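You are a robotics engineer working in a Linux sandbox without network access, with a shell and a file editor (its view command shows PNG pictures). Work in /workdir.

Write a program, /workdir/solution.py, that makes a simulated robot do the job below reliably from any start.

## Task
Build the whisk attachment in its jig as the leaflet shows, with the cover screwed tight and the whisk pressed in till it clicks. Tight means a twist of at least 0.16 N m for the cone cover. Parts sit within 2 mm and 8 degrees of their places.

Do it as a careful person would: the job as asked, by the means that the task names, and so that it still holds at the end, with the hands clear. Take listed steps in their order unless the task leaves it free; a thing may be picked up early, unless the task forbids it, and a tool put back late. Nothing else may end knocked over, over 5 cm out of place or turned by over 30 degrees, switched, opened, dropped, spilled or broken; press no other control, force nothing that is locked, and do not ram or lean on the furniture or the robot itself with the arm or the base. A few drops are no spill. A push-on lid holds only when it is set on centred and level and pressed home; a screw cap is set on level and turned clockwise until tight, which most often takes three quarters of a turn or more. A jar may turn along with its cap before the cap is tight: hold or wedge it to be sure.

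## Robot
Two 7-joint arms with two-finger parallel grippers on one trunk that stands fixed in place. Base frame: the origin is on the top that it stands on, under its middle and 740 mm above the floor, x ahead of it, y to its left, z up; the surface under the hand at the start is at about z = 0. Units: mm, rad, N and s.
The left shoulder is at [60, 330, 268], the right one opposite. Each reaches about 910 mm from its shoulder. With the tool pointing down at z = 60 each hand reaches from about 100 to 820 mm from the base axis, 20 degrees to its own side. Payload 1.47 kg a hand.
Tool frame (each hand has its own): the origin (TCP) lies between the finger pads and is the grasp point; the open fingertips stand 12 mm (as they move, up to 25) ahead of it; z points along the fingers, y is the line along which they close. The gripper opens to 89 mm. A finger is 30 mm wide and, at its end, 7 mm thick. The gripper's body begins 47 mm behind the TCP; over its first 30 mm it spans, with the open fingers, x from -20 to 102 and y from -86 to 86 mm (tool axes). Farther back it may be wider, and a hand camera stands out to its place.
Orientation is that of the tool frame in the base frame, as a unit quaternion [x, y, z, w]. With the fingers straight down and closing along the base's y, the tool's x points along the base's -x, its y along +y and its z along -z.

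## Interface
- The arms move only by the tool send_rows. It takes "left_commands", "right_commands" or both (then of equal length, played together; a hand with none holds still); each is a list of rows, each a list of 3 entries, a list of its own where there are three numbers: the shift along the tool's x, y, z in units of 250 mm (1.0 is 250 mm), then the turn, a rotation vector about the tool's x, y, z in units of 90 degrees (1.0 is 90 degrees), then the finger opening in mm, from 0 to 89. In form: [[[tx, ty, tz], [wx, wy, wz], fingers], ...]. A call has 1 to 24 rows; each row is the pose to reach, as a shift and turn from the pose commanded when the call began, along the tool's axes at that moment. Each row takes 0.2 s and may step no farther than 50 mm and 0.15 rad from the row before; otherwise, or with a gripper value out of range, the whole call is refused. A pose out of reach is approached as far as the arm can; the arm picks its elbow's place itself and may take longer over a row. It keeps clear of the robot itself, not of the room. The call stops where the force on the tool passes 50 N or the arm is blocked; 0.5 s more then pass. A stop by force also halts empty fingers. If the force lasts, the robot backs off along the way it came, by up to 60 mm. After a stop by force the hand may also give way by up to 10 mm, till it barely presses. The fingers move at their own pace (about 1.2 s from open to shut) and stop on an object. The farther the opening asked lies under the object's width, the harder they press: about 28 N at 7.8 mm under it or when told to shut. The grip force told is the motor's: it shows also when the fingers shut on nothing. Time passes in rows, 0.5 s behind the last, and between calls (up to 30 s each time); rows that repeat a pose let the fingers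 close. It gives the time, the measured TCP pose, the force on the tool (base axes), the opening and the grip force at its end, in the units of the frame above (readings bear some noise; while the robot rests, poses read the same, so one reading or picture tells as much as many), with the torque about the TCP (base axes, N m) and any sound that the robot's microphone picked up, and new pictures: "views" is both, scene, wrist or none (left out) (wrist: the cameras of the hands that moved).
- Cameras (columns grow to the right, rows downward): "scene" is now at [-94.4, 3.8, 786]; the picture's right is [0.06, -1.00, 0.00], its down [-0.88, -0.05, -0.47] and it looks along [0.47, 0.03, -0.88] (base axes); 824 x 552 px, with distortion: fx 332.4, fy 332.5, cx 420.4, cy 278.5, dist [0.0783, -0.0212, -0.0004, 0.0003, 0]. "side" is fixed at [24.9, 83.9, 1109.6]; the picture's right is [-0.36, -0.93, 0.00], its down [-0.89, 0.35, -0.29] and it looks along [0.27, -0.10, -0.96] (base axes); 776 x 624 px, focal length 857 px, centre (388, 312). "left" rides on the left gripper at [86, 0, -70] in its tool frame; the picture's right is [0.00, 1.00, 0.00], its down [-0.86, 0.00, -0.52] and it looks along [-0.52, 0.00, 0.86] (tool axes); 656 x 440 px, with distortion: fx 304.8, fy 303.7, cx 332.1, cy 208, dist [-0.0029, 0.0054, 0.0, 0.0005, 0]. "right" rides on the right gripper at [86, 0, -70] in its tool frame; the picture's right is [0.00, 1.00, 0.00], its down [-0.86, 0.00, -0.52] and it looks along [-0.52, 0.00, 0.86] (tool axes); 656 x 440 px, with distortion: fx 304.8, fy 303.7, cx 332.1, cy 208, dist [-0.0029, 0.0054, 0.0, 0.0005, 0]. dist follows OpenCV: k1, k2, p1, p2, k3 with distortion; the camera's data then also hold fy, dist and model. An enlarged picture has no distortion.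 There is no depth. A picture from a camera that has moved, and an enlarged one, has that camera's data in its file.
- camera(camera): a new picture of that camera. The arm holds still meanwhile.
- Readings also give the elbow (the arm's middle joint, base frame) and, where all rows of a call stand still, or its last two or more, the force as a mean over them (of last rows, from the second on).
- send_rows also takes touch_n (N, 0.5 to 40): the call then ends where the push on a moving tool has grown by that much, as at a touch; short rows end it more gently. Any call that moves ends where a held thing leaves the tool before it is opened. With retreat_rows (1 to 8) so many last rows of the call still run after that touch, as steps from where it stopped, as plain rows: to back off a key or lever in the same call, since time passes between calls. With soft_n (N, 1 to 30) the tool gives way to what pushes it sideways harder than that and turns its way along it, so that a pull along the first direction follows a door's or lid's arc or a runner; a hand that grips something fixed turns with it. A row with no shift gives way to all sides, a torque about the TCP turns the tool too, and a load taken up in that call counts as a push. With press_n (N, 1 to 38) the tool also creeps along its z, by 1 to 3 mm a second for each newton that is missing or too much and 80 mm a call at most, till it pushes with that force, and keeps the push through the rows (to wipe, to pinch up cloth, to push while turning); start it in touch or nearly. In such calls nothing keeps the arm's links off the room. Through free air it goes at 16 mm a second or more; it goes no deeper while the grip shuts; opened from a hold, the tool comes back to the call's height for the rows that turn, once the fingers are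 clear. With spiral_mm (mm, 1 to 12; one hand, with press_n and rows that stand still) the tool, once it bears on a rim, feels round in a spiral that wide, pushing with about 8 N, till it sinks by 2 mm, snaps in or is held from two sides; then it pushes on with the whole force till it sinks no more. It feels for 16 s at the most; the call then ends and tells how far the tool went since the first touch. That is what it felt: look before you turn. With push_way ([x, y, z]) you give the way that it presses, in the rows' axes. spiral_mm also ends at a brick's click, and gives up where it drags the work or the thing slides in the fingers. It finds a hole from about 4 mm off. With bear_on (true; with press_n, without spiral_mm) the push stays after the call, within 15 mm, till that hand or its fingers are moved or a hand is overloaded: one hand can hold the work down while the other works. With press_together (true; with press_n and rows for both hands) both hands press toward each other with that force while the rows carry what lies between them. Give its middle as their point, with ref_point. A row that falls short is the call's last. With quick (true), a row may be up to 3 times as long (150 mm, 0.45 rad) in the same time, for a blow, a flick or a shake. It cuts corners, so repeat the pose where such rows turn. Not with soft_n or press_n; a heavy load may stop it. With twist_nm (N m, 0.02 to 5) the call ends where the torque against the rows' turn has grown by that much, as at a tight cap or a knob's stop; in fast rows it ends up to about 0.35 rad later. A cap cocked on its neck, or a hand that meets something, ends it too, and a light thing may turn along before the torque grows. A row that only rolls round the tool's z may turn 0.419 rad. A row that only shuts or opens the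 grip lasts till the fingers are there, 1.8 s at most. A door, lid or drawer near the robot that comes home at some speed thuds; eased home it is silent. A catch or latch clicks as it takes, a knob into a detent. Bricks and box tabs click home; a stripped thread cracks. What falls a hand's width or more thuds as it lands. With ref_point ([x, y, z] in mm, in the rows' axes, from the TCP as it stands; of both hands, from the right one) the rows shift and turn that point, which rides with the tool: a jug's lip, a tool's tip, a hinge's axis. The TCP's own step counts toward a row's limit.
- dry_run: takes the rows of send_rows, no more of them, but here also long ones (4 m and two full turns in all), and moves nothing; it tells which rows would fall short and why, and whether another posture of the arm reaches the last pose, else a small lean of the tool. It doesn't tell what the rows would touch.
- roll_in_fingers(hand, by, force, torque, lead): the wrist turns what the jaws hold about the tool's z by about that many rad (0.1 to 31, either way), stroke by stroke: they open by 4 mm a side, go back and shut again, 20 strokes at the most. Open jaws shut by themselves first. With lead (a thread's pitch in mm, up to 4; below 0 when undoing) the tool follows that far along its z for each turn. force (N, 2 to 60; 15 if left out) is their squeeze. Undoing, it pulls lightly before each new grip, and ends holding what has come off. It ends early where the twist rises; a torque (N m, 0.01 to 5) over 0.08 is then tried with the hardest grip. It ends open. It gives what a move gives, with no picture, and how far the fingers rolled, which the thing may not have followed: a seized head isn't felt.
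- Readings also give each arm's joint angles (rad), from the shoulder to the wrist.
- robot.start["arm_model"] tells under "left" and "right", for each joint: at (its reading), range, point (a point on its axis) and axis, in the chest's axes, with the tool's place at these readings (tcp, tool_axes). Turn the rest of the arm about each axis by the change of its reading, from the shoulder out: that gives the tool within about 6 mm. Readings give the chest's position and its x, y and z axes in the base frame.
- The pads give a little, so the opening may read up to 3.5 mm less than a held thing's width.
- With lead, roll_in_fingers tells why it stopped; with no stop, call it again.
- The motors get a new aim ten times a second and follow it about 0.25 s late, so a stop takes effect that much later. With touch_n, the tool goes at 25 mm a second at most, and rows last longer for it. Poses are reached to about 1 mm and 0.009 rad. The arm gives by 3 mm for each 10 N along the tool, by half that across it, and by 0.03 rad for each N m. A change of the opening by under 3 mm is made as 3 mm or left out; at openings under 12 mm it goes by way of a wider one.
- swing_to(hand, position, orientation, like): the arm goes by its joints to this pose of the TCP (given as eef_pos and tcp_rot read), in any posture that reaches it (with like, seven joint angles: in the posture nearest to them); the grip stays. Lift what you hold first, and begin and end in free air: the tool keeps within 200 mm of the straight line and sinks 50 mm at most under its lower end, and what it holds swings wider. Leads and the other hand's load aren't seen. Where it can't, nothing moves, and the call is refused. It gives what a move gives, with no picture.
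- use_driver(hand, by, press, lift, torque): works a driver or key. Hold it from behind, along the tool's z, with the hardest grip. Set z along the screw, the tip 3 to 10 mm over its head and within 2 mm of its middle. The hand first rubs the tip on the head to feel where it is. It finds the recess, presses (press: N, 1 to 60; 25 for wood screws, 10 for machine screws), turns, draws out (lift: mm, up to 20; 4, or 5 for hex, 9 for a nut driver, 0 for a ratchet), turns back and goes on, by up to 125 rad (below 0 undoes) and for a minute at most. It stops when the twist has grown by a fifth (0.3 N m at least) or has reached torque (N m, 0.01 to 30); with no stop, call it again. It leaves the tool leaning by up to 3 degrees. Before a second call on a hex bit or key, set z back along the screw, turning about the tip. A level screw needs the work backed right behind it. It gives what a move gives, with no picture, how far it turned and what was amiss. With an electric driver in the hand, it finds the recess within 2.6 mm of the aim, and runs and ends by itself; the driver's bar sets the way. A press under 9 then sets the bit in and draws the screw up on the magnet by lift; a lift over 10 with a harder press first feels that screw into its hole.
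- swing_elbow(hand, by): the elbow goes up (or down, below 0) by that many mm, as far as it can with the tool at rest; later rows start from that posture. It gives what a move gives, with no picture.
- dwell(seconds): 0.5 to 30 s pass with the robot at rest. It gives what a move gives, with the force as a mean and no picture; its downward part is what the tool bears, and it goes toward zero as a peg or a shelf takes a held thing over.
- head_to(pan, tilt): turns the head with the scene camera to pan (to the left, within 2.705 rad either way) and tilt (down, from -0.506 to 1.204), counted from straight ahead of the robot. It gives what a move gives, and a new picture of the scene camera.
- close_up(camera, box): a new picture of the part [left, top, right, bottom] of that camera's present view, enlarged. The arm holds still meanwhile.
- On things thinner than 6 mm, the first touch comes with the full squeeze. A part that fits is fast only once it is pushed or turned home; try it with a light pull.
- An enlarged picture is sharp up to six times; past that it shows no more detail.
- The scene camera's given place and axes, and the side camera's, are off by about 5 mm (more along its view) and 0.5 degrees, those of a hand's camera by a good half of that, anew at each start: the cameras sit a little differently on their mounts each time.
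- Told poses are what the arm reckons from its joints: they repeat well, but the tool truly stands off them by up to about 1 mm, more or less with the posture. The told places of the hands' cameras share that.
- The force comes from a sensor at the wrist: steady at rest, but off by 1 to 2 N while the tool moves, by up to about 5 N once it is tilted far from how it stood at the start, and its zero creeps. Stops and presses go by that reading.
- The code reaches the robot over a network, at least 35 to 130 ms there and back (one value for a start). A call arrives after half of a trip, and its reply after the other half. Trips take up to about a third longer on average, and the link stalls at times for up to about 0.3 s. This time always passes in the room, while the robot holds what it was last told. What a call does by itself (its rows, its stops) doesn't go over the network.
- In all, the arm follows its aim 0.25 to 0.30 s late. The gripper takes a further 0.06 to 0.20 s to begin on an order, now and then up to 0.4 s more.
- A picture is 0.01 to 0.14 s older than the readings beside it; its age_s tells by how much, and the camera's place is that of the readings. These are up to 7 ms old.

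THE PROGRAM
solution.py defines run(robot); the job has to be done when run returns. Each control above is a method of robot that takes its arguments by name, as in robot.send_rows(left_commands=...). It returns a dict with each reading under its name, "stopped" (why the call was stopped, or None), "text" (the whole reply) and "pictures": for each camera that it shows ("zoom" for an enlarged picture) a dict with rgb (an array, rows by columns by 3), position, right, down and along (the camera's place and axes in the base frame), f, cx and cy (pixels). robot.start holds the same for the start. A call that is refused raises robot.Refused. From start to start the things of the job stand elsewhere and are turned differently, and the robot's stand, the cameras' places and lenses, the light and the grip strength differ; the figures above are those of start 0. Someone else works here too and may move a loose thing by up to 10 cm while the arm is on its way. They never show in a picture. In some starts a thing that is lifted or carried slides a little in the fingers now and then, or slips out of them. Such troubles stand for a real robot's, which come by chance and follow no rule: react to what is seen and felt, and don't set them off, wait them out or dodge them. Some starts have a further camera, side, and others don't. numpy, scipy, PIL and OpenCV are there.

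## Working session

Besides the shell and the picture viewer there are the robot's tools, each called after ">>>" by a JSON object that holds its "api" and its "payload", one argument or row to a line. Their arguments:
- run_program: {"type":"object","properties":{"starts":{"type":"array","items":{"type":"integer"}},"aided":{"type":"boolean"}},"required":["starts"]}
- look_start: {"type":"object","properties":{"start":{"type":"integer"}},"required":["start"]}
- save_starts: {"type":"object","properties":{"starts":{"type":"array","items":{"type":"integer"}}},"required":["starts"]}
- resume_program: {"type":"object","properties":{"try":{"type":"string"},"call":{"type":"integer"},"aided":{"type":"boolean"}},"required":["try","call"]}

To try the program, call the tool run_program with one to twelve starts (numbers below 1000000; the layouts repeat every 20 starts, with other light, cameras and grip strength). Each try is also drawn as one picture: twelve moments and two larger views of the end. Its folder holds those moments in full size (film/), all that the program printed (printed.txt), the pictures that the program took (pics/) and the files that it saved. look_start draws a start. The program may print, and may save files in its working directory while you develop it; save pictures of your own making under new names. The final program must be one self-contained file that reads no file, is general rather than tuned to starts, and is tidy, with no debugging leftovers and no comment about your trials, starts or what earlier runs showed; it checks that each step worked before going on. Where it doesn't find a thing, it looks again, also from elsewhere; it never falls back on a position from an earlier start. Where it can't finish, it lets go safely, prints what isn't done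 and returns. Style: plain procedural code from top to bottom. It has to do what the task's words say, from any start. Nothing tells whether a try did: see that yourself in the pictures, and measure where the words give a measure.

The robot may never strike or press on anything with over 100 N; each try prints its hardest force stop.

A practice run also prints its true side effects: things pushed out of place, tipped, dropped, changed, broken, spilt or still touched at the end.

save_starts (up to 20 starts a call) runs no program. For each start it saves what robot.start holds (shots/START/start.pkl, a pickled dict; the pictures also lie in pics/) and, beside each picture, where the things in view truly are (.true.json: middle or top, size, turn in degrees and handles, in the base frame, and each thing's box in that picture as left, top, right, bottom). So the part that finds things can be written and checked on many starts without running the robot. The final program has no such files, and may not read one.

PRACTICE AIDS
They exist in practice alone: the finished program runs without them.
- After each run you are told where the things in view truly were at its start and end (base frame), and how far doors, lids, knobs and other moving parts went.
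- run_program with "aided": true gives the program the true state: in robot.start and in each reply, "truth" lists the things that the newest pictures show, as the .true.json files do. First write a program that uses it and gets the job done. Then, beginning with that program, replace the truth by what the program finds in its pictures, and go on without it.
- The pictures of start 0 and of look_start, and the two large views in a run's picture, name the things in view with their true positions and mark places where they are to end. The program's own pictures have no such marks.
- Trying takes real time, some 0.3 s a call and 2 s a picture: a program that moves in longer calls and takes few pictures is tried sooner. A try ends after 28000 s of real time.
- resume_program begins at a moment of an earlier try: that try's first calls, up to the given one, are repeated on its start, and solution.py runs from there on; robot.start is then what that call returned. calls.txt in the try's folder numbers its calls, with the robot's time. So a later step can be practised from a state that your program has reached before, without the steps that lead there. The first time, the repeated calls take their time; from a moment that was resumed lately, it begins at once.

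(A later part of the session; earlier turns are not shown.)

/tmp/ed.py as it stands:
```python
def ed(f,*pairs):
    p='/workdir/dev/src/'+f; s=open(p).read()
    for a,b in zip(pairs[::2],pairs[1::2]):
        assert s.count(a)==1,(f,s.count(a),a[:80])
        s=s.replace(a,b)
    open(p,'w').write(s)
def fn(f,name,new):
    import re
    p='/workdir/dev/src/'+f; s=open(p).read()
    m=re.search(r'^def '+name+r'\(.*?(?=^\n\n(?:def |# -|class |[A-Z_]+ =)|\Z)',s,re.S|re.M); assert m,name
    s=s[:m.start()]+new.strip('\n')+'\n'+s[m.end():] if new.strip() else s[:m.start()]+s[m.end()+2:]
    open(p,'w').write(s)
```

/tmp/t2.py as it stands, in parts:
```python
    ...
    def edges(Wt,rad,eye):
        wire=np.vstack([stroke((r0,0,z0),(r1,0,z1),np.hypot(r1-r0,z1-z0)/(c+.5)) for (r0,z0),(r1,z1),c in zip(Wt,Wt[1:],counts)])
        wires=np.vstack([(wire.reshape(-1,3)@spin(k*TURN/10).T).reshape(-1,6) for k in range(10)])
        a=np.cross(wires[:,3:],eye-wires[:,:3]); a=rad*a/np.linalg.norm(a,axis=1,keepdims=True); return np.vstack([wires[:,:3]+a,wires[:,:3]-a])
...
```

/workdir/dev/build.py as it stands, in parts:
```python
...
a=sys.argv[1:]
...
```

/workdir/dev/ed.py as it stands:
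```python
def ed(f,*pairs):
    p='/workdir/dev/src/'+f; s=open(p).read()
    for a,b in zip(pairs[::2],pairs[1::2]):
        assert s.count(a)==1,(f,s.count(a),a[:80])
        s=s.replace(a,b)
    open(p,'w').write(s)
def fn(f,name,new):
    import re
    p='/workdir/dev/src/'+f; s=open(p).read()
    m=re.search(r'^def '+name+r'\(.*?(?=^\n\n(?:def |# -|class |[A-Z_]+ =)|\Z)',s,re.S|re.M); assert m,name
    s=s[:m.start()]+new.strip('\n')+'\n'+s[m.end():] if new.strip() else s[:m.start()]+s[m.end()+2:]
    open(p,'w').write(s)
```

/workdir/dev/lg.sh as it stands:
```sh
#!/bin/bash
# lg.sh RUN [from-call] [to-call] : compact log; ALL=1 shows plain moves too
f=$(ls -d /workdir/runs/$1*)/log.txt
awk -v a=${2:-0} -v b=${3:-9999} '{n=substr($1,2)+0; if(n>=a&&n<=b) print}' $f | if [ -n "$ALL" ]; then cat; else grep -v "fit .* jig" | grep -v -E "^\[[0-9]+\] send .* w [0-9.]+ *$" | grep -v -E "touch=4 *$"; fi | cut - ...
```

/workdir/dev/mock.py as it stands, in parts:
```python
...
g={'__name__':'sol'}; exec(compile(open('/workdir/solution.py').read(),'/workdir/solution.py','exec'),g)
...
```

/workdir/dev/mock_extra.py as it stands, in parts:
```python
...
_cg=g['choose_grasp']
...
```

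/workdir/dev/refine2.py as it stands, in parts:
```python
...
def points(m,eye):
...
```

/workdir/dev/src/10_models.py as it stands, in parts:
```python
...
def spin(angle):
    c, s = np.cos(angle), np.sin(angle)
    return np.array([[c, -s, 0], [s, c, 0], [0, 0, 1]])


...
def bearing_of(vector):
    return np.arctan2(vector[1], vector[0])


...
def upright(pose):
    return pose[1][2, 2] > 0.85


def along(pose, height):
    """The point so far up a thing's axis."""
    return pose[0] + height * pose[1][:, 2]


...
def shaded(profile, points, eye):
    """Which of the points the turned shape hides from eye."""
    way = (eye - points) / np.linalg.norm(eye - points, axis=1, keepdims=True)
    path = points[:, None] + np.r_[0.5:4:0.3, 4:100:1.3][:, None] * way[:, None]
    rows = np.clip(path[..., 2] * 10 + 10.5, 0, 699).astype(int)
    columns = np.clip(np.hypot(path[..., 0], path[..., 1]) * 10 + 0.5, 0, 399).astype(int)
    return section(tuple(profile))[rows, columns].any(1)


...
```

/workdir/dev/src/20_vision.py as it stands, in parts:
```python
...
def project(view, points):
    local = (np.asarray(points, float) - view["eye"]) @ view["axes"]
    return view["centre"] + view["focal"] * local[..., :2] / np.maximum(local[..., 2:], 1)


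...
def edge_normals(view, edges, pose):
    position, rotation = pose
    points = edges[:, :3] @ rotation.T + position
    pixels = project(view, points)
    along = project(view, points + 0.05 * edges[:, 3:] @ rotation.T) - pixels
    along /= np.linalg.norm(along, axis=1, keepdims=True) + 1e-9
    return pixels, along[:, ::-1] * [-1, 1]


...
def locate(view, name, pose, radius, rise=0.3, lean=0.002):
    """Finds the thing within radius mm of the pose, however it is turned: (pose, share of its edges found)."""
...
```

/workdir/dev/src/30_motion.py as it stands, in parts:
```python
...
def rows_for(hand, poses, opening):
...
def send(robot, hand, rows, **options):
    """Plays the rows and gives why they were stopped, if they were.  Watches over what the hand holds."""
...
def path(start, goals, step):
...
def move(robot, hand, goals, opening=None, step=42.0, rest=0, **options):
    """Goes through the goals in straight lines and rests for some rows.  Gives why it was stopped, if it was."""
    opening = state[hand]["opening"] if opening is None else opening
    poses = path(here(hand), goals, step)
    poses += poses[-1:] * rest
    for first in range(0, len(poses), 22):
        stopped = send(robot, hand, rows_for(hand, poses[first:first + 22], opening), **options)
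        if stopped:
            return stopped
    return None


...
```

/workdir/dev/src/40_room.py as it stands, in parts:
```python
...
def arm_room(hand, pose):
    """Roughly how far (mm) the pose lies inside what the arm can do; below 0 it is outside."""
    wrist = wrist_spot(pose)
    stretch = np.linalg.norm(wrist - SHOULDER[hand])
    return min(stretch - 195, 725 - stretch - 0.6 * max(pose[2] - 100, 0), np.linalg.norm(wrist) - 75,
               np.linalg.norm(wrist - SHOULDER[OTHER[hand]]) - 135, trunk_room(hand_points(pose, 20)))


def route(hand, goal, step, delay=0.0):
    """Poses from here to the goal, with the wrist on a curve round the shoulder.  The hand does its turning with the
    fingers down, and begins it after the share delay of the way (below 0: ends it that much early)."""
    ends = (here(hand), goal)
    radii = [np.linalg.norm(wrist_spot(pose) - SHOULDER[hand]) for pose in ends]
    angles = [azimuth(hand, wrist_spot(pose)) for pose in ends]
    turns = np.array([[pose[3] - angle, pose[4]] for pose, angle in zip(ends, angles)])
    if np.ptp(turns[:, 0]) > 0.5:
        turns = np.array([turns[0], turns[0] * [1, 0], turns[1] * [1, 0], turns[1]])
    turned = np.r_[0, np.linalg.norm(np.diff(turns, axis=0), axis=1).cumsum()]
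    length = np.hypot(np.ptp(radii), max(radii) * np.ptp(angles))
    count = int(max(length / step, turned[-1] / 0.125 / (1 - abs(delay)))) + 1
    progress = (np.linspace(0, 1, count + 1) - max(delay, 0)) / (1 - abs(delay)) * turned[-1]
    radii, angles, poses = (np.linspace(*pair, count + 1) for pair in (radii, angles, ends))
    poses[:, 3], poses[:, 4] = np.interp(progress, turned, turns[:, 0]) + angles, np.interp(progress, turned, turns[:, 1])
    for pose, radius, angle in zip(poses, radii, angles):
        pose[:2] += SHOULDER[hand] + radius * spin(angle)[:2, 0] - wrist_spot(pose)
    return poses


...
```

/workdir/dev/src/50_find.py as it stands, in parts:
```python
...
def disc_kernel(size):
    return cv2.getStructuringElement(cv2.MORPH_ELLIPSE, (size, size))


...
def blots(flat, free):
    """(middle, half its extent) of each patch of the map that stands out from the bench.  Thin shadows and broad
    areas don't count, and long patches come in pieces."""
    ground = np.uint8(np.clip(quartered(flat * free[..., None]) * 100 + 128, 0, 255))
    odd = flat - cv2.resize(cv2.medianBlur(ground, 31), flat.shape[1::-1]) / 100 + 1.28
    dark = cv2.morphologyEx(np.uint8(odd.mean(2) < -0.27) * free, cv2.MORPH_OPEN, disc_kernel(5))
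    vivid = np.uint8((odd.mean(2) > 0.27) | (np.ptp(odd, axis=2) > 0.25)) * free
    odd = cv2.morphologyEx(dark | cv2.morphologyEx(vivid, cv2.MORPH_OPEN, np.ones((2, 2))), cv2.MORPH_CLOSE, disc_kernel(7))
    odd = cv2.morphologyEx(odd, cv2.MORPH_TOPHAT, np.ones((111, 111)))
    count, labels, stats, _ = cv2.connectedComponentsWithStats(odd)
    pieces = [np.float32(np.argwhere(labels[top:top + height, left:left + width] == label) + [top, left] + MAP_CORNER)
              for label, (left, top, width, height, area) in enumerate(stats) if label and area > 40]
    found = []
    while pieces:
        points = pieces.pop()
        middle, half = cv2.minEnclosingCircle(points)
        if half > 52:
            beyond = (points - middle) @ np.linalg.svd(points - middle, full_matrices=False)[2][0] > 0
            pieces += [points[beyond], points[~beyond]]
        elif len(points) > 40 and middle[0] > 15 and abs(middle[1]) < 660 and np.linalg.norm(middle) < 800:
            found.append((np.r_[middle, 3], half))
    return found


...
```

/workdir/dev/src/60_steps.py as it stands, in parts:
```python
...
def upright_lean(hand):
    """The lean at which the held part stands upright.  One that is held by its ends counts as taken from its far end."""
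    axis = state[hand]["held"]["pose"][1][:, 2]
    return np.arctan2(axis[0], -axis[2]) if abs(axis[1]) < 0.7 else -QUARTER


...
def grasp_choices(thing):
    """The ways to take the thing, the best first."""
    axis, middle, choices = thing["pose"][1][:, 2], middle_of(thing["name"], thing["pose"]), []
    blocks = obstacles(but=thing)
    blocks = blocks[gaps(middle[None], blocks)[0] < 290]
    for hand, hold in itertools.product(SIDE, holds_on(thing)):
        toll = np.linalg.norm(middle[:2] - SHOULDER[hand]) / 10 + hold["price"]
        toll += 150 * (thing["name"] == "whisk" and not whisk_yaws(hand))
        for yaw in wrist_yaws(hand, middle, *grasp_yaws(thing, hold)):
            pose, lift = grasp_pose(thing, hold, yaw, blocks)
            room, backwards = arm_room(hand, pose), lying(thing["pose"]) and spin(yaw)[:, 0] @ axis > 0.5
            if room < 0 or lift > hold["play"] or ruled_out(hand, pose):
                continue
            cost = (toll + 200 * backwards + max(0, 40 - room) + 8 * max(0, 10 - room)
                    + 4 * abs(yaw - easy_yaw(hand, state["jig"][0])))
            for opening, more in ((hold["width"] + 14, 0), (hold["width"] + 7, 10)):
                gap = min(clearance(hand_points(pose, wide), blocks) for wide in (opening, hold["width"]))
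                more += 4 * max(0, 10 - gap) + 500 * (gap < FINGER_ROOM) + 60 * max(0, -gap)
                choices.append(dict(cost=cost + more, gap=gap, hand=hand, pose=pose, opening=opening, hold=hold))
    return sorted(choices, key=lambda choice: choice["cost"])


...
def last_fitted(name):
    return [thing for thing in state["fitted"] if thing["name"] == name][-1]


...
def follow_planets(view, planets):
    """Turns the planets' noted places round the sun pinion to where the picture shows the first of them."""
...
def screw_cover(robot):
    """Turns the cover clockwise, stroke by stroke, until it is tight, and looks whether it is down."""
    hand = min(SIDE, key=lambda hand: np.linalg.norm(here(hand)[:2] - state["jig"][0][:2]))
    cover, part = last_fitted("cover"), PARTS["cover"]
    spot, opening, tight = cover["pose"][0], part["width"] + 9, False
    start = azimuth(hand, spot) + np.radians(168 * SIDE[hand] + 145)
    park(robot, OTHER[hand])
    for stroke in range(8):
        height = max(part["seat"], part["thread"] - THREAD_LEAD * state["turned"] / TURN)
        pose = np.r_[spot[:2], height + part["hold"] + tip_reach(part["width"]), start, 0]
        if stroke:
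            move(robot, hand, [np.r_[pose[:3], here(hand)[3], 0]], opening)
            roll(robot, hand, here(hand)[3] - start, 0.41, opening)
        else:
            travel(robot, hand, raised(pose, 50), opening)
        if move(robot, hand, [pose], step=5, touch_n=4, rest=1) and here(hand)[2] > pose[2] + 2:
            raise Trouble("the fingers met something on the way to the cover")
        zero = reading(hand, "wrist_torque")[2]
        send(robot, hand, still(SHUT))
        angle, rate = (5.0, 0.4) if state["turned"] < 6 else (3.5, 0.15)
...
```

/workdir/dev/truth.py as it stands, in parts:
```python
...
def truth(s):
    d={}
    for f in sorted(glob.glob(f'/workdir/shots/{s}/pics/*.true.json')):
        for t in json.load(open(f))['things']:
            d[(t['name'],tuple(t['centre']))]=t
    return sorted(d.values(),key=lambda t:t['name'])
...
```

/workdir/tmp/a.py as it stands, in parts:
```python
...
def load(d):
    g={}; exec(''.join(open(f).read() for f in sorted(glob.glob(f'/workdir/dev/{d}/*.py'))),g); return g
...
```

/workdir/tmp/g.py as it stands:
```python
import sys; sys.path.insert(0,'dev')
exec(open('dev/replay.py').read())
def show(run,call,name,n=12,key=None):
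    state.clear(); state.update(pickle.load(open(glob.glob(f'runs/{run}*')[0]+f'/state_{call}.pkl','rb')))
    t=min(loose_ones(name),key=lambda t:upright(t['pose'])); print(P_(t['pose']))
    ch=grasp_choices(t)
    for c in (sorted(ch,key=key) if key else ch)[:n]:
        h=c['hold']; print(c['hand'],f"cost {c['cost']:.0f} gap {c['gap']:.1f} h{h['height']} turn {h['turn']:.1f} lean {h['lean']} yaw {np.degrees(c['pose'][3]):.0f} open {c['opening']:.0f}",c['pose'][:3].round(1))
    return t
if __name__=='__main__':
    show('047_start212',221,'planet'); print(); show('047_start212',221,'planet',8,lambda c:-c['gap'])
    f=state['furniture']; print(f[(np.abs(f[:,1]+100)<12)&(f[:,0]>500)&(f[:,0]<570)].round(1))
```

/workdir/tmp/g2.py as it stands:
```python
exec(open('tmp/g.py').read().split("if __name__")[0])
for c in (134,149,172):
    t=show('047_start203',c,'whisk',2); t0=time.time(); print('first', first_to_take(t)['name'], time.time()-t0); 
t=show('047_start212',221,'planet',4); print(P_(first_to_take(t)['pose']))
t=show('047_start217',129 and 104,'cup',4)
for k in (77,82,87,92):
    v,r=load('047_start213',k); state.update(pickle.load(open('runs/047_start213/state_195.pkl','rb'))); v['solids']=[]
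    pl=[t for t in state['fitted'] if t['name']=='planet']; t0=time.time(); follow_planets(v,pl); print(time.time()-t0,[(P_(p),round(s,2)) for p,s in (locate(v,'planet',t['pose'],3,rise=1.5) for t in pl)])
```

```bash
cd /workdir; export OMP_NUM_THREADS=1; cat > tmp/e.py <<'E'
import sys; sys.path.insert(0,'dev')
from ed import ed, fn
fn('60_steps.py','follow_planets','''def follow_planets(view, planets):
    """Turns the planets' noted places round the sun pinion to where the picture shows the first of them."""
    hub, (position, rotation) = last_fitted("sun pinion")["pose"][0], planets[0]["pose"]
    found, _ = max((locate(view, "planet", (hub + spin(turn) @ (position - hub), rotation), 2.5)
                    for turn in np.radians(np.r_[-60:61:10])), key=lambda result: result[1])
    turn = spin(bearing_of(found[0] - hub) - bearing_of(position - hub))
    for thing in planets:
        thing["pose"] = (hub + turn @ (thing["pose"][0] - hub), thing["pose"][1])
''')
E
python tmp/e.py; python tmp/g2.py | tail -4; cat dev/x14.py; cat dev/build.py
```

```text
0.2243037223815918 [('368.4 7.2 37.6 y99.0 t0.0', np.float32(0.93)), ('390.9 5.0 37.7 y-5.3 t0.0', np.float32(0.86)), ('377.1 -13.4 37.6 y9.2 t0.0', np.float32(0.9))]
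0.2172989845275879 [('368.1 7.1 37.6 y79.6 t0.0', np.float32(0.85)), ('390.5 5.7 37.4 y-0.9 t0.0', np.float32(0.93)), ('377.4 -12.7 37.1 y15.9 t0.0', np.float32(0.89))]
0.21785449981689453 [('390.1 7.1 37.6 y69.8 t0.0', np.float32(0.91)), ('379.7 -12.8 37.2 y-5.8 t0.0', np.float32(0.91)), ('367.7 5.9 37.4 y33.4 t0.0', np.float32(0.88))]
0.21997690200805664 [('390.0 6.1 37.4 y69.5 t0.0', np.float32(0.93)), ('379.7 -14.1 37.2 y2.3 t0.0', np.float32(0.87)), ('367.2 4.4 37.2 y34.3 t0.0', np.float32(0.87))]

def resumed(robot):
    global press
    state.setdefault("last had", {}); state.setdefault("untouched", False)
    for h in SIDE: state[h]["out of reach"] = []
    real = press
    def press(robot, hand, force):
        if state[hand]["held"]: return False if force > 14 else real(robot, hand, 10)
        return real(robot, hand, force)
    work(robot)
import sys,glob,base64,zlib
# build.py [extra.py ...] [--resume run call] [--final]
a=sys.argv[1:]
src=''.join(open(f).read() for f in sorted(glob.glob('/workdir/dev/src/*.py')))
if '--final' in a:
    open('/workdir/solution.py','w').write(src.rstrip()+'\n'); sys.exit()
res='None'
if '--resume' in a:
    i=a.index('--resume'); run,call=a[i+1],int(a[i+2]); del a[i:i+3]
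    res=repr((call,base64.b64encode(zlib.compress(open(glob.glob(f'/workdir/runs/{run}*')[0]+f'/state_{call}.pkl','rb').read())).decode()))
open('/workdir/solution.py','w').write(src+''.join(open(f).read() for f in a)+f'\nRESUME = {res}\n'+open('/workdir/dev/debug.py').read())
```

```bash
cd /workdir; python dev/build.py --final; awk 'length>120{print FILENAME":"FNR": "length}' dev/src/*.py; cat > dev/lint.py <<'E'
import ast,collections
src=open('/workdir/solution.py').read(); t=ast.parse(src)
top={n.name for n in t.body if isinstance(n,(ast.FunctionDef,ast.ClassDef))}|{x.id for n in t.body if isinstance(n,ast.Assign) for tg in n.targets for x in ast.walk(tg) if isinstance(x,ast.Name)}
loads=collections.Counter(x.id for x in ast.walk(t) if isinstance(x,ast.Name) and isinstance(x.ctx,ast.Load))
print('unused top',[n for n in top if not loads[n]])
import builtins
for f in t.body:
    if isinstance(f,ast.FunctionDef):
        st={x.id for x in ast.walk(f) if isinstance(x,ast.Name) and isinstance(x.ctx,ast.Store)}|{a.arg for x in ast.walk(f) if isinstance(x,ast.arguments) for a in x.args+([x.kwarg] if x.kwarg else [])}|{x.name for x in ast.walk(f) if isinstance(x,(ast.FunctionDef,ast.ExceptHandler)) and x is not f and x.name}
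        ld={x.id for x in ast.walk(f) if isinstance(x,ast.Name) and isinstance(x.ctx,ast.Load)}
        if st-ld-{'_'}: print(f.name,'unused',st-ld-{'_'})
        if st&top: print(f.name,'shadows',st&top)
        un=ld-st-top-set(dir(builtins))-{'np','cv2','Rotation','itertools','functools'}
        if un: print(f.name,'UNDEFINED',un)
print(len(src.splitlines()),'lines')
E
python dev/lint.py
```

```text
dev/src/40_room.py:130: 122
dev/src/50_find.py:145: 124
dev/src/60_steps.py:29: 121
unused top ['run']
shaded shadows {'path'}
edge_normals shadows {'along'}
move shadows {'first'}
blots unused {'count'}
screw_cover shadows {'stroke'}
2014 lines
```

```bash
cd /workdir; export OMP_NUM_THREADS=1; cat > tmp/e.py <<'E'
import sys; sys.path.insert(0,'dev')
from ed import ed, fn
ed('10_models.py','''    path = points[:, None] + np.r_[0.5:4:0.3, 4:100:1.3][:, None] * way[:, None]
    rows = np.clip(path[..., 2] * 10 + 10.5, 0, 699).astype(int)
    columns = np.clip(np.hypot(path[..., 0], path[..., 1]) * 10 + 0.5, 0, 399).astype(int)
''','''    rays = points[:, None] + np.r_[0.5:4:0.3, 4:100:1.3][:, None] * way[:, None]
    rows = np.clip(rays[..., 2] * 10 + 10.5, 0, 699).astype(int)
    columns = np.clip(np.hypot(rays[..., 0], rays[..., 1]) * 10 + 0.5, 0, 399).astype(int)
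''')
ed('20_vision.py','''    along = project(view, points + 0.05 * edges[:, 3:] @ rotation.T) - pixels
    along /= np.linalg.norm(along, axis=1, keepdims=True) + 1e-9
    return pixels, along[:, ::-1] * [-1, 1]
''','''    tangents = project(view, points + 0.05 * edges[:, 3:] @ rotation.T) - pixels
    tangents /= np.linalg.norm(tangents, axis=1, keepdims=True) + 1e-9
    return pixels, tangents[:, ::-1] * [-1, 1]
''')
ed('30_motion.py','''    for first in range(0, len(poses), 22):
        stopped = send(robot, hand, rows_for(hand, poses[first:first + 22], opening), **options)
''','''    for done in range(0, len(poses), 22):
        stopped = send(robot, hand, rows_for(hand, poses[done:done + 22], opening), **options)
''')
ed('40_room.py','''    poses[:, 3], poses[:, 4] = np.interp(progress, turned, turns[:, 0]) + angles, np.interp(progress, turned, turns[:, 1])
''','''    poses[:, 3] = np.interp(progress, turned, turns[:, 0]) + angles
    poses[:, 4] = np.interp(progress, turned, turns[:, 1])
''')
ed('50_find.py','''    odd = cv2.morphologyEx(dark | cv2.morphologyEx(vivid, cv2.MORPH_OPEN, np.ones((2, 2))), cv2.MORPH_CLOSE, disc_kernel(7))
''','''    vivid = cv2.morphologyEx(vivid, cv2.MORPH_OPEN, np.ones((2, 2)))
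    odd = cv2.morphologyEx(dark | vivid, cv2.MORPH_CLOSE, disc_kernel(7))
''','    count, labels, stats, _ = cv2','    _, labels, stats, _ = cv2')
ed('60_steps.py','''    """The lean at which the held part stands upright.  One that is held by its ends counts as taken from its far end."""''',
'''    """The lean at which the held part stands upright.  One held by its ends counts as taken from its far end."""''',
'''    for stroke in range(8):''','''    for strokes in range(8):''','''        if stroke:
''','''        if strokes:
''')
E
python tmp/e.py; python dev/build.py --final; python dev/lint.py; awk 'length>120{print FILENAME":"FNR": "length}' dev/src/*.py; cp -r dev/src dev/src_bak8; for l in 3 12 17; do timeout 280 python dev/mock.py $l 2>&1 | tail -2; done
```

```text
unused top ['run']
2016 lines
  File "<string>", line 23, in mcg
ValueError: too many values to unpack (expected 4)
  File "<string>", line 23, in mcg
ValueError: too many values to unpack (expected 4)
  File "<string>", line 23, in mcg
ValueError: too many values to unpack (expected 4)
```

```bash
cd /workdir; cat dev/mock_extra.py; cat dev/mock.py | head -70
```

```text
_first=[True]
def msurvey(robot):
    st=g['state']
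    for hand in g['SIDE']: g['park'](robot,hand,g['READY'])
    if _first[0]:
        sv=pickle.load(open(f'/workdir/tmp/surv{S}.pkl','rb'))
        for k in ('loose','jig','furniture','plain'): st[k]=sv[k]
        for h in g['SIDE']: st[h]['jig']=st['jig']
        _first[0]=False
    else:
        inv={v:k for k,v in MN.items()}
        for n in g['missing_parts']():
            for t in truth(S):
                if t['name']==inv[n] and all(np.linalg.norm(o['pose'][0][:2]-t['centre'][:2])>15 for o in st['loose']) and n in g['missing_parts']():
                    st['loose'].append(dict(name=n,pose=g['resting'](n,np.array(t['centre'])*[1,1,0],0,np.pi/2)))
    st['surveyed']=st['untouched']=True
MN = {'gearbox cup': 'cup', 'wide bush': 'bush', 'sun pinion': 'sun pinion', 'planet carrier': 'carrier', 'planet gear': 'planet', 'ring gear': 'ring gear', 'output spindle': 'spindle', 'spacer': 'spacer', 'spindle bearing': 'bearing', 'cone cover': 'cover', 'splash seal': 'seal', 'balloon whisk': 'whisk'}
g['survey']=msurvey
def minspect(robot,hand,thing): g['_last'][0]=thing['name']
g['inspect']=minspect
_cg=g['choose_grasp']
def mcg(robot,thing):
    h,p,o,w=_cg(robot,thing); ch=g['grasp_choices'](thing)[0]
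    if abs(p[4])>0.01 or ch['gap']<6 or g['arm_room'](h,p)<25 or w[0]>30: print('   ',thing['name'],h,np.round(p,2).tolist(),w,'gap',round(ch['gap'],1),'room',round(g['arm_room'](h,p)))
    return h,p,o,w
g['choose_grasp']=mcg
_fp=g['free_place']
def mfp(robot,hand):
    p=_fp(robot,hand); print('    put',g['state'][hand]['held']['name'],hand,np.round(p,2).tolist()); return p
g['free_place']=mfp
_roll=g['roll']
def mroll(robot,hand,angle,rate,opening,**o):
    r=_roll(robot,hand,angle,rate,opening,**o)
    if rate==0.04: g['state']['readings'][hand+'_wrist_torque']=[0,0,0.25]
    return 'twist' if g['state']['turned']>9 and opening==0 else r
g['roll']=mroll
g['press']=lambda robot,hand,force: force>20
def mla(robot,name): msurvey(robot); return bool(g['loose_ones'](name))
g['look_around']=mla
# kinematic mock: perfect moves, blank pictures, fits return their guess. usage: mock.py START
import sys,os,pickle,numpy as np,json
from scipy.spatial.transform import Rotation as Ro
sys.path.insert(0,'/workdir/dev'); from truth import truth
S=int(sys.argv[1]); os.makedirs('/workdir/tmp/mock',exist_ok=True); os.chdir('/workdir/tmp/mock')
g={'__name__':'sol'}; exec(compile(open('/workdir/solution.py').read(),'/workdir/solution.py','exec'),g)
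class R:
    class Refused(Exception): pass
    def __init__(s):
        s.start=pickle.load(open(f'/workdir/shots/{S}/start.pkl','rb')); s.start['truth']=truth(S); s.r=dict(s.start); s.r['text']=''
    def rep(s,dt=0.1): s.r['time_s']=round(s.r['time_s']+dt,1); return dict(s.r)
    def send_rows(s,**k):
        h='left' if 'left_commands' in k else 'right'; rows=k[h+'_commands']; assert 1<=len(rows)<=24
        p,q=np.zeros(3),Ro.identity()
        for t,w,f in rows:
            t=np.array(t)*250; w=Ro.from_rotvec(np.array(w)*np.pi/2); d=(q.inv()*w).as_rotvec()
            assert np.linalg.norm(t-p)<=50,('step',t-p); assert np.linalg.norm(d)<=0.15 or (np.linalg.norm(d[:2])<1e-6 and abs(d[2])<=.419),('turn',d); assert 0<=f<=89; p,q=t,w
        A=Ro.from_quat(s.r[h+'_tcp_rot']); s.r[h+'_eef_pos']=np.round(s.r[h+'_eef_pos']+A.apply(p),1).tolist(); s.r[h+'_tcp_rot']=(A*q).as_quat().tolist()
        if f>0: s.r[h+'_width']=round(f,1)
        elif g['state'][h]['opening']>0: s.r[h+'_width']=round(g['PARTS'][g['_last'][0]]['width'] if g['state'][h]['opening']<40 or g['_last'][0]!='whisk' else 43,1)
        return s.rep(len(rows)*.2+.5)
    def swing_to(s,hand,position,orientation,like): s.r[hand+'_joint angles']=like; s.r[hand+'_eef_pos']=position; s.r[hand+'_tcp_rot']=orientation; return s.rep(2)
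    def dry_run(s,**k): return dict(text='ok')
    def close_up(s,camera,box): return dict(s.rep(),pictures=dict(zoom=dict(s.start['pictures'][camera],rgb=np.zeros((44,66,3),np.uint8))))
    def __getattr__(s,k): return lambda **kw: s.rep()
g['_last']=['cover']
def same(view,name,pose,*a,**k):
    g['_last'][0]=name
    if name!='jig': g['seen_edges'](view,name,pose)
    return pose,1.0
g['locate']=g['fit']=same
def cal(robot,hand,jig): g['state'][hand]['jig']=jig
g['calibrate']=cal
if os.path.exists('/workdir/dev/mock_extra.py'): exec(open('/workdir/dev/mock_extra.py').read())
g['run'](R())
```

```bash
cd /workdir; export OMP_NUM_THREADS=1; python - <<'E'
s=open('dev/mock_extra.py').read()
s=s.replace("h,p,o,w=_cg(robot,thing); ch=g['grasp_choices'](thing)[0]","h,p,o,w,gap=_cg(robot,thing); ch=dict(gap=gap)").replace("or w[0]>30","or w['height']>30").replace("tolist(),w,'gap'","tolist(),w['height'],'gap'").replace("return h,p,o,w","return h,p,o,w,gap")
open('dev/mock_extra.py','w').write(s)
E
seq 0 19 | xargs -P2 -I{} sh -c 'timeout 250 python dev/mock.py {} > tmp/mock{}.txt 2>&1'; for l in $(seq 0 19); do echo "== $l"; tail -7 tmp/mock$l.txt | cut -c1-130; done
```

```text
== 0
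Done: the cover is tight and the whisk has clicked in.
== 1
    bush left [269.12, 269.25, 29.78, 0.66, 0.0] 4.6 gap 18.6 room 23
    whisk left [503.0, 15.84, 27.15, 0.59, 0.0] 26 gap 3.5 room 182
Done: the cover is tight and the whisk has clicked in.
== 2
    put whisk right [315.71, -177.25, 32.48, -0.87, -0.0]
    seal left [129.15, 241.6, 30.43, 2.23, -0.4] 2 gap 99.0 room 13
    put seal left [259.63, 124.57, 30.4, 0.86, -0.4]
Done: the cover is tight and the whisk has clicked in.
== 3
    put whisk left [184.01, -111.7, 33.09, 0.42, 0.07]
    cup right [152.9, 207.06, 37.75, 0.02, 0.0] 15.2 gap 84.1 room 16
    bearing right [157.9, -257.31, 24.5, 0.37, 1.2] 2 gap 43.7 room 17
    put bearing right [333.71, -343.7, 24.49, -1.64, 1.2]
Done: the cover is tight and the whisk has clicked in.
== 4
Done: the cover is tight and the whisk has clicked in.
== 5
    carrier right [144.6, -129.52, 27.48, -0.71, 0.0] 3.2 gap 37.9 room 23
Done: the cover is tight and the whisk has clicked in.
== 6
    put whisk right [270.27, -149.02, 32.45, -1.05, -0.0]
    planet right [127.25, -234.18, 32.57, -2.18, -0.4] 5.5 gap 45.7 room 18
    put planet right [334.88, -249.41, 32.6, -1.37, -0.4]
Done: the cover is tight and the whisk has clicked in.
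== 7
Looking again: no hand reaches the sun pinion
Looking again: no hand reaches the sun pinion
Looking again: no hand reaches the sun pinion
Looking again: no hand reaches the sun pinion
Looking again: no hand reaches the sun pinion
Looking again: no hand reaches the sun pinion
Not done: fit the sun pinion, fit the carrier, fit the planet, fit the planet, fit the planet, fit the ring gear, fit the spindle,
== 8
    carrier left [252.39, 403.0, 27.58, 0.68, 0.0] 3.2 gap 99.0 room 11
    whisk right [514.2, -227.4, 27.15, -5.02, 0.0] 26 gap 2.9 room 259
Done: the cover is tight and the whisk has clicked in.
== 9
    ring gear right [178.35, -144.95, 31.38, -0.88, 0.0] 8 gap 42.4 room 25
Done: the cover is tight and the whisk has clicked in.
== 10
    whisk right [363.63, -85.66, 27.15, -3.09, 0.0] 26 gap 4.6 room 195
Done: the cover is tight and the whisk has clicked in.
== 11
    cup left [271.73, 297.94, 37.82, 0.48, 0.0] 15.2 gap 99.0 room 19
    sun pinion right [114.77, -210.99, 47.09, -2.0, -0.4] 20 gap 47.3 room 32
    put sun pinion right [334.93, -274.41, 47.1, -1.46, -0.4]
Done: the cover is tight and the whisk has clicked in.
== 12
    planet right [187.47, -286.12, 32.57, -3.44, -0.4] 5.5 gap 10.7 room 25
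    put planet right [234.55, -99.59, 32.6, -0.74, -0.4]
    put whisk right [257.18, -14.09, 32.5, -0.37, -0.0]
Done: the cover is tight and the whisk has clicked in.
== 13
    whisk right [456.34, -66.55, 33.16, -3.38, 0.4] 122 gap 11.7 room 221
    put whisk right [270.38, 233.99, 37.85, -0.29, 0.47]
    cover left [86.36, 117.24, 32.2, 0.12, 0.0] 11 gap 99.0 room 19
Done: the cover is tight and the whisk has clicked in.
== 14
    put carrier right [166.77, 122.88, 39.61, -3.45, 0.0]
    carrier right [140.61, 131.1, 29.89, -0.3, -0.45] 4 gap 45.1 room 31
    put carrier right [333.17, -361.35, 24.12, -1.73, 1.12]
    whisk right [406.6, -86.96, 29.04, -1.3, -0.2] 36 gap 4.1 room 247
    put whisk right [446.63, -358.28, 34.37, -1.84, -0.2]
    bearing left [107.78, -187.49, 27.16, 0.3, 0.0] 2 gap 99.0 room 13
Done: the cover is tight and the whisk has clicked in.
== 15
    carrier left [195.28, 255.45, 29.71, 2.01, -0.4] 3.2 gap 70.4 room 44
    put carrier left [284.86, 149.79, 29.67, 0.98, -0.4]
    bearing right [258.5, -352.94, 29.04, -2.63, -0.2] 2 gap 99.0 room 46
    put bearing right [335.02, -300.86, 29.0, -1.55, -0.2]
Done: the cover is tight and the whisk has clicked in.
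== 16
    planet left [179.85, 249.17, 31.19, 1.65, -0.7] 5.5 gap 10.5 room 40
    put planet left [336.36, 341.58, 31.2, 1.73, -0.7]
    cover left [256.46, 235.43, 32.43, 0.49, 0.0] 11 gap 94.8 room 23
Done: the cover is tight and the whisk has clicked in.
== 17
    planet right [224.35, -187.36, 30.66, -0.54, 0.0] 5.5 gap 49.1 room 23
    planet right [189.06, -312.59, 32.57, -3.01, -0.4] 5.5 gap 20.1 room 31
    put planet right [335.15, -374.4, 32.6, -1.82, -0.4]
    spindle right [206.27, -369.92, 48.99, -2.78, -0.4] 22 gap 99.0 room 41
    put spindle right [335.21, -399.4, 49.04, -1.91, -0.4]
    put bearing left [313.66, 79.27, 28.36, 0.86, 0.79]
Done: the cover is tight and the whisk has clicked in.
== 18
Done: the cover is tight and the whisk has clicked in.
== 19
    cover left [207.27, 341.31, 34.69, 2.9, -0.4] 11 gap 99.0 room 46
    put cover left [310.27, 225.82, 34.58, 1.26, -0.4]
    whisk left [195.46, -226.72, 32.23, 3.27, 0.0] 122 gap 99.0 room 35
    put whisk left [225.51, 107.71, 37.15, 0.83, -0.0]
Done: the cover is tight and the whisk has clicked in.
```

```bash
cd /workdir; export OMP_NUM_THREADS=1; head -5 tmp/mock7.txt; ls -d runs/*_start7 runs/*_start27 runs/*_start1[2468]7 runs/*_start207 2>/dev/null; python - <<'E'
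import pickle,sys,numpy as np
sys.path.insert(0,'dev'); from truth import truth
sv=pickle.load(open('tmp/surv7.pkl','rb'))
for t in sv['loose']: print(t['name'],t['pose'][0].round(0),t['pose'][1][2,2].round(2))
for t in truth(7): print(t['name'],t['centre'])
E
```

```text
Looking again: no hand reaches the sun pinion
Looking again: no hand reaches the sun pinion
Looking again: no hand reaches the sun pinion
Looking again: no hand reaches the sun pinion
Looking again: no hand reaches the sun pinion
runs/026_start27
runs/031_start7
runs/032_start127
runs/033_start127
runs/034_start147
runs/037_start147
runs/038_start147
runs/039_start147
runs/040_start147
runs/044_start167
whisk [ 345. -237.    5.] 0.13
cover [304. 276.   0.] 1.0
cup [148.   5.   0.] 1.0
spindle [220. 111.   0.] 1.0
bearing [ 185. -283.    0.] 1.0
seal [241. -29.   0.] 1.0
planet [ 227. -235.   -0.] 1.0
planet [ 269. -220.   -0.] 1.0
carrier [361. 411.   0.] 1.0
spacer [ 237. -166.    0.] 1.0
bush [353. 179.  -0.] 1.0
sun pinion [  83. -257.   -0.] 1.0
ring gear [415. 121.   0.] 1.0
planet [423. -82.  -0.] 1.0
balloon whisk [343.0, -307.0, 15.0]
cone cover [297.0, 278.0, 26.0]
gearbox cup [144.0, 9.0, 12.0]
leaflet [574.0, 20.0, 133.0]
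output spindle [214.0, 114.0, 20.0]
planet carrier [352.0, 411.0, 11.0]
planet gear [223.0, -229.0, 5.0]
planet gear [264.0, -214.0, 5.0]
planet gear [416.0, -76.0, 5.0]
ring gear [407.0, 124.0, 9.0]
spacer [233.0, -161.0, 4.0]
spindle bearing [181.0, -277.0, 4.0]
splash seal [235.0, -25.0, 4.0]
sun pinion [81.0, -252.0, 15.0]
whisk holder [400.0, -200.0, 8.0]
wide bush [345.0, 181.0, 4.0]
```

```bash
cd /workdir; export OMP_NUM_THREADS=1; for r in 044_start167 040_start147 039_start147; do echo $r; W=200 dev/lg.sh $r | sed 's/ q .* g / g /' | grep -A14 -m1 ">> take sun" | cut -c1-170; tail -3 runs/$r/printed.txt; done; ls runs/044_start167/state_*
```

```text
044_start167
[63] >> take sun pinion
[66] dry every row is in reach
[69]   srch 28 sun pinion 81.5 -252.9 -0.1 y6.4 t0.1 s 1.06
[72] >> put_down right
[74] dry every row is in reach
[75] send r 129.9 136.8 -83.7 57.7 y-98.9 l0.2 F -0.4 0.2 -0.3 T -0.01 g 22.3 w 0.0  stopped in row 7 (right hand): the held thing left the tool; the commanded pose is 
[75] TROUBLE the sun pinion slipped out of the fingers
[75] MARK trouble
[75] >> survey
[76] swin l 131.9 330.2 459.8 319.7 y74.5 l0.1 F 0.2 0.2 0.5 T 0.01 g 0.0 w 28.5  
[78] swin r 138.2 330.6 -459.6 319.7 y-74.5 l-0.1 F -0.3 -0.4 -0.3 T -0.02 g 23.2 w 0.0  
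[79] head r 139.2 330.4 -459.4 319.8 y-74.5 l-0.2 F -0.2 -0.2 -0.2 T -0.03 g 22.6 w 0.0 pan=0.0 tilt=1.09 
[86] swin l 143.0 329.8 459.8 320.0 y74.5 l-0.0 F 0.1 0.0 0.2 T 0.0 g 0.2 w 28.5  
[87] swin r 145.2 330.4 -460.3 319.4 y-74.5 l0.0 F -0.2 -0.3 -0.2 T -0.01 g 23.0 w 0.0  
[87] NOTED 57s whisk 339 -232 T83; cover 297 280; spindle 214 115; bearing 179 -279; ring gear 407 124; planet 221 -231; planet 263 -216; seal 234 -26; planet 416 -78; sp
Looking again: the sun pinion slipped out of the fingers
Done: the cover is tight and the whisk has clicked in.
040_start147
[69] >> take sun pinion
[72]   srch 1 sun pinion 81.1 -252.8 -0.0 y6.4 t0.0 s 1.29
[73] dry every row is in reach
[75]   srch 2 sun pinion 80.9 -252.6 -0.1 y6.4 t0.1 s 1.14
[78] >> put_down right
[80] dry every row is in reach
[82] send r 157.1 272.3 -107.6 38.0 y-52.7 l-28.7 F 0.1 0.0 1.0 T -0.02 g 27.6 w 12.7 touch=3 stopped in row 8 (right hand): TOUCH
[85] >> take sun pinion
[87]   srch 3 sun pinion 284.9 -124.1 0.1 y-0.9 t0.1 s 1.53
[90] >> line_up right 0
[92]   fit 4 sun pinion 362.2 -15.5 44.7 y3.8 t0.4 s 0.78
[93]   fit 5 bush 330.0 -0.3 24.2 y-2.1 t0.0 s 0.89
[95] send r 177.0 330.0 0.5 62.7 y-24.5 l-0.0 F 0.0 -0.5 2.8 T 0.0 g 28.1 w 12.7 touch=7 
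[100]   fit 6 sun pinion 329.7 0.1 17.6 y4.0 t0.2 s 0.99
039_start147
runs/044_start167/state_102.pkl
runs/044_start167/state_119.pkl
runs/044_start167/state_135.pkl
runs/044_start167/state_151.pkl
runs/044_start167/state_168.pkl
runs/044_start167/state_184.pkl
runs/044_start167/state_202.pkl
runs/044_start167/state_218.pkl
runs/044_start167/state_234.pkl
runs/044_start167/state_251.pkl
runs/044_start167/state_267.pkl
runs/044_start167/state_282.pkl
runs/044_start167/state_299.pkl
runs/044_start167/state_320.pkl
runs/044_start167/state_342.pkl
runs/044_start167/state_362.pkl
runs/044_start167/state_48.pkl
runs/044_start167/state_63.pkl
runs/044_start167/state_75.pkl
```

```bash
cd /workdir; export OMP_NUM_THREADS=1; cat > tmp/g2.py <<'E'
exec(open('tmp/g.py').read().split("if __name__")[0])
t=show('044_start167',63,'sun pinion',6)
for dx,dy in itertools.product((-3,0,3),(-5,-3,-1.5,0,3)):
    t['pose']=(np.array([81.+dx,-252.5+dy,0]),np.eye(3)); ch=grasp_choices(t)
    print(dx,dy,len(ch),[(c['hand'][0],c['hold']['lean'],round(np.degrees(c['pose'][3])),round(arm_room(c['hand'],c['pose']),1)) for c in ch[::2][:4]])
E
python tmp/g2.py
```

```text
78.0 -254.1 -0.0 y6.2 t0.0
right cost 230 gap 74.3 h20 turn 0.0 lean -0.5 yaw -103 open 29 [  82.6 -234.7   37.8]
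right cost 234 gap 73.6 h20 turn 0.0 lean -0.7 yaw -103 open 29 [  83.3 -231.6   33.5]
right cost 240 gap 77.6 h20 turn 0.0 lean -0.5 yaw -103 open 22 [  82.6 -234.7   37.8]
right cost 244 gap 77.0 h20 turn 0.0 lean -0.7 yaw -103 open 22 [  83.3 -231.6   33.5]
-3 -5 0 []
-3 -3 0 []
-3 -1.5 4 [('r', -0.5, -103, np.float64(0.5)), ('r', -0.5, -103, np.float64(0.5))]
-3 0 4 [('r', -0.5, -103, np.float64(2.0)), ('r', -0.5, -103, np.float64(2.0))]
-3 3 14 [('r', -0.5, -103, np.float64(4.9)), ('r', -0.5, -103, np.float64(4.9)), ('r', -0.5, -85, np.float64(0.7)), ('r', -0.7, -85, np.float64(1.3))]
0 -5 0 []
0 -3 2 [('r', -0.7, -106, np.float64(0.5))]
0 -1.5 4 [('r', -0.5, -105, np.float64(1.3)), ('r', -0.5, -105, np.float64(1.3))]
0 0 4 [('r', -0.5, -105, np.float64(2.7)), ('r', -0.5, -105, np.float64(2.7))]
0 3 18 [('r', -0.5, -105, np.float64(5.6)), ('r', -0.5, -105, np.float64(5.6)), ('r', -0.5, -87, np.float64(1.4)), ('r', -0.7, -87, np.float64(2.0))]
3 -5 0 []
3 -3 4 [('r', -0.5, -108, np.float64(0.7)), ('r', -0.5, -108, np.float64(0.7))]
3 -1.5 4 [('r', -0.5, -108, np.float64(2.1)), ('r', -0.5, -108, np.float64(2.1))]
3 0 10 [('r', -0.5, -107, np.float64(3.5)), ('r', -0.5, -107, np.float64(3.5)), ('r', -0.7, -89, np.float64(0.0)), ('r', -0.7, -89, np.float64(0.0))]
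3 3 18 [('r', -0.5, -107, np.float64(6.4)), ('r', -0.5, -107, np.float64(6.4)), ('r', -0.5, -89, np.float64(2.2)), ('r', -0.7, -89, np.float64(2.8))]
```

```bash
cd /workdir; export OMP_NUM_THREADS=1; python - <<'E'
import sys; sys.path.insert(0,'dev')
from ed import ed
ed('60_steps.py','if room < 0 or lift','if room < -8 or lift')
E
python dev/build.py --final; python dev/mock.py 7 | tail -4; sed -i '$s/.*/DROP_SEED, DROP_RANGE, DROP_P = 2, (40, 280), {"*": 0.4}/' dev/drops.py; python dev/build.py dev/drops.py
```

```text
    bearing right [185.27, -282.64, 30.42, -2.78, -0.4] 2 gap 41.4 room 35
    put bearing right [284.69, -174.45, 30.4, -1.05, -0.4]
    whisk right [346.56, -266.88, 27.15, -4.66, 0.0] 26 gap 2.3 room 98
Done: the cover is tight and the whisk has clicked in.
```

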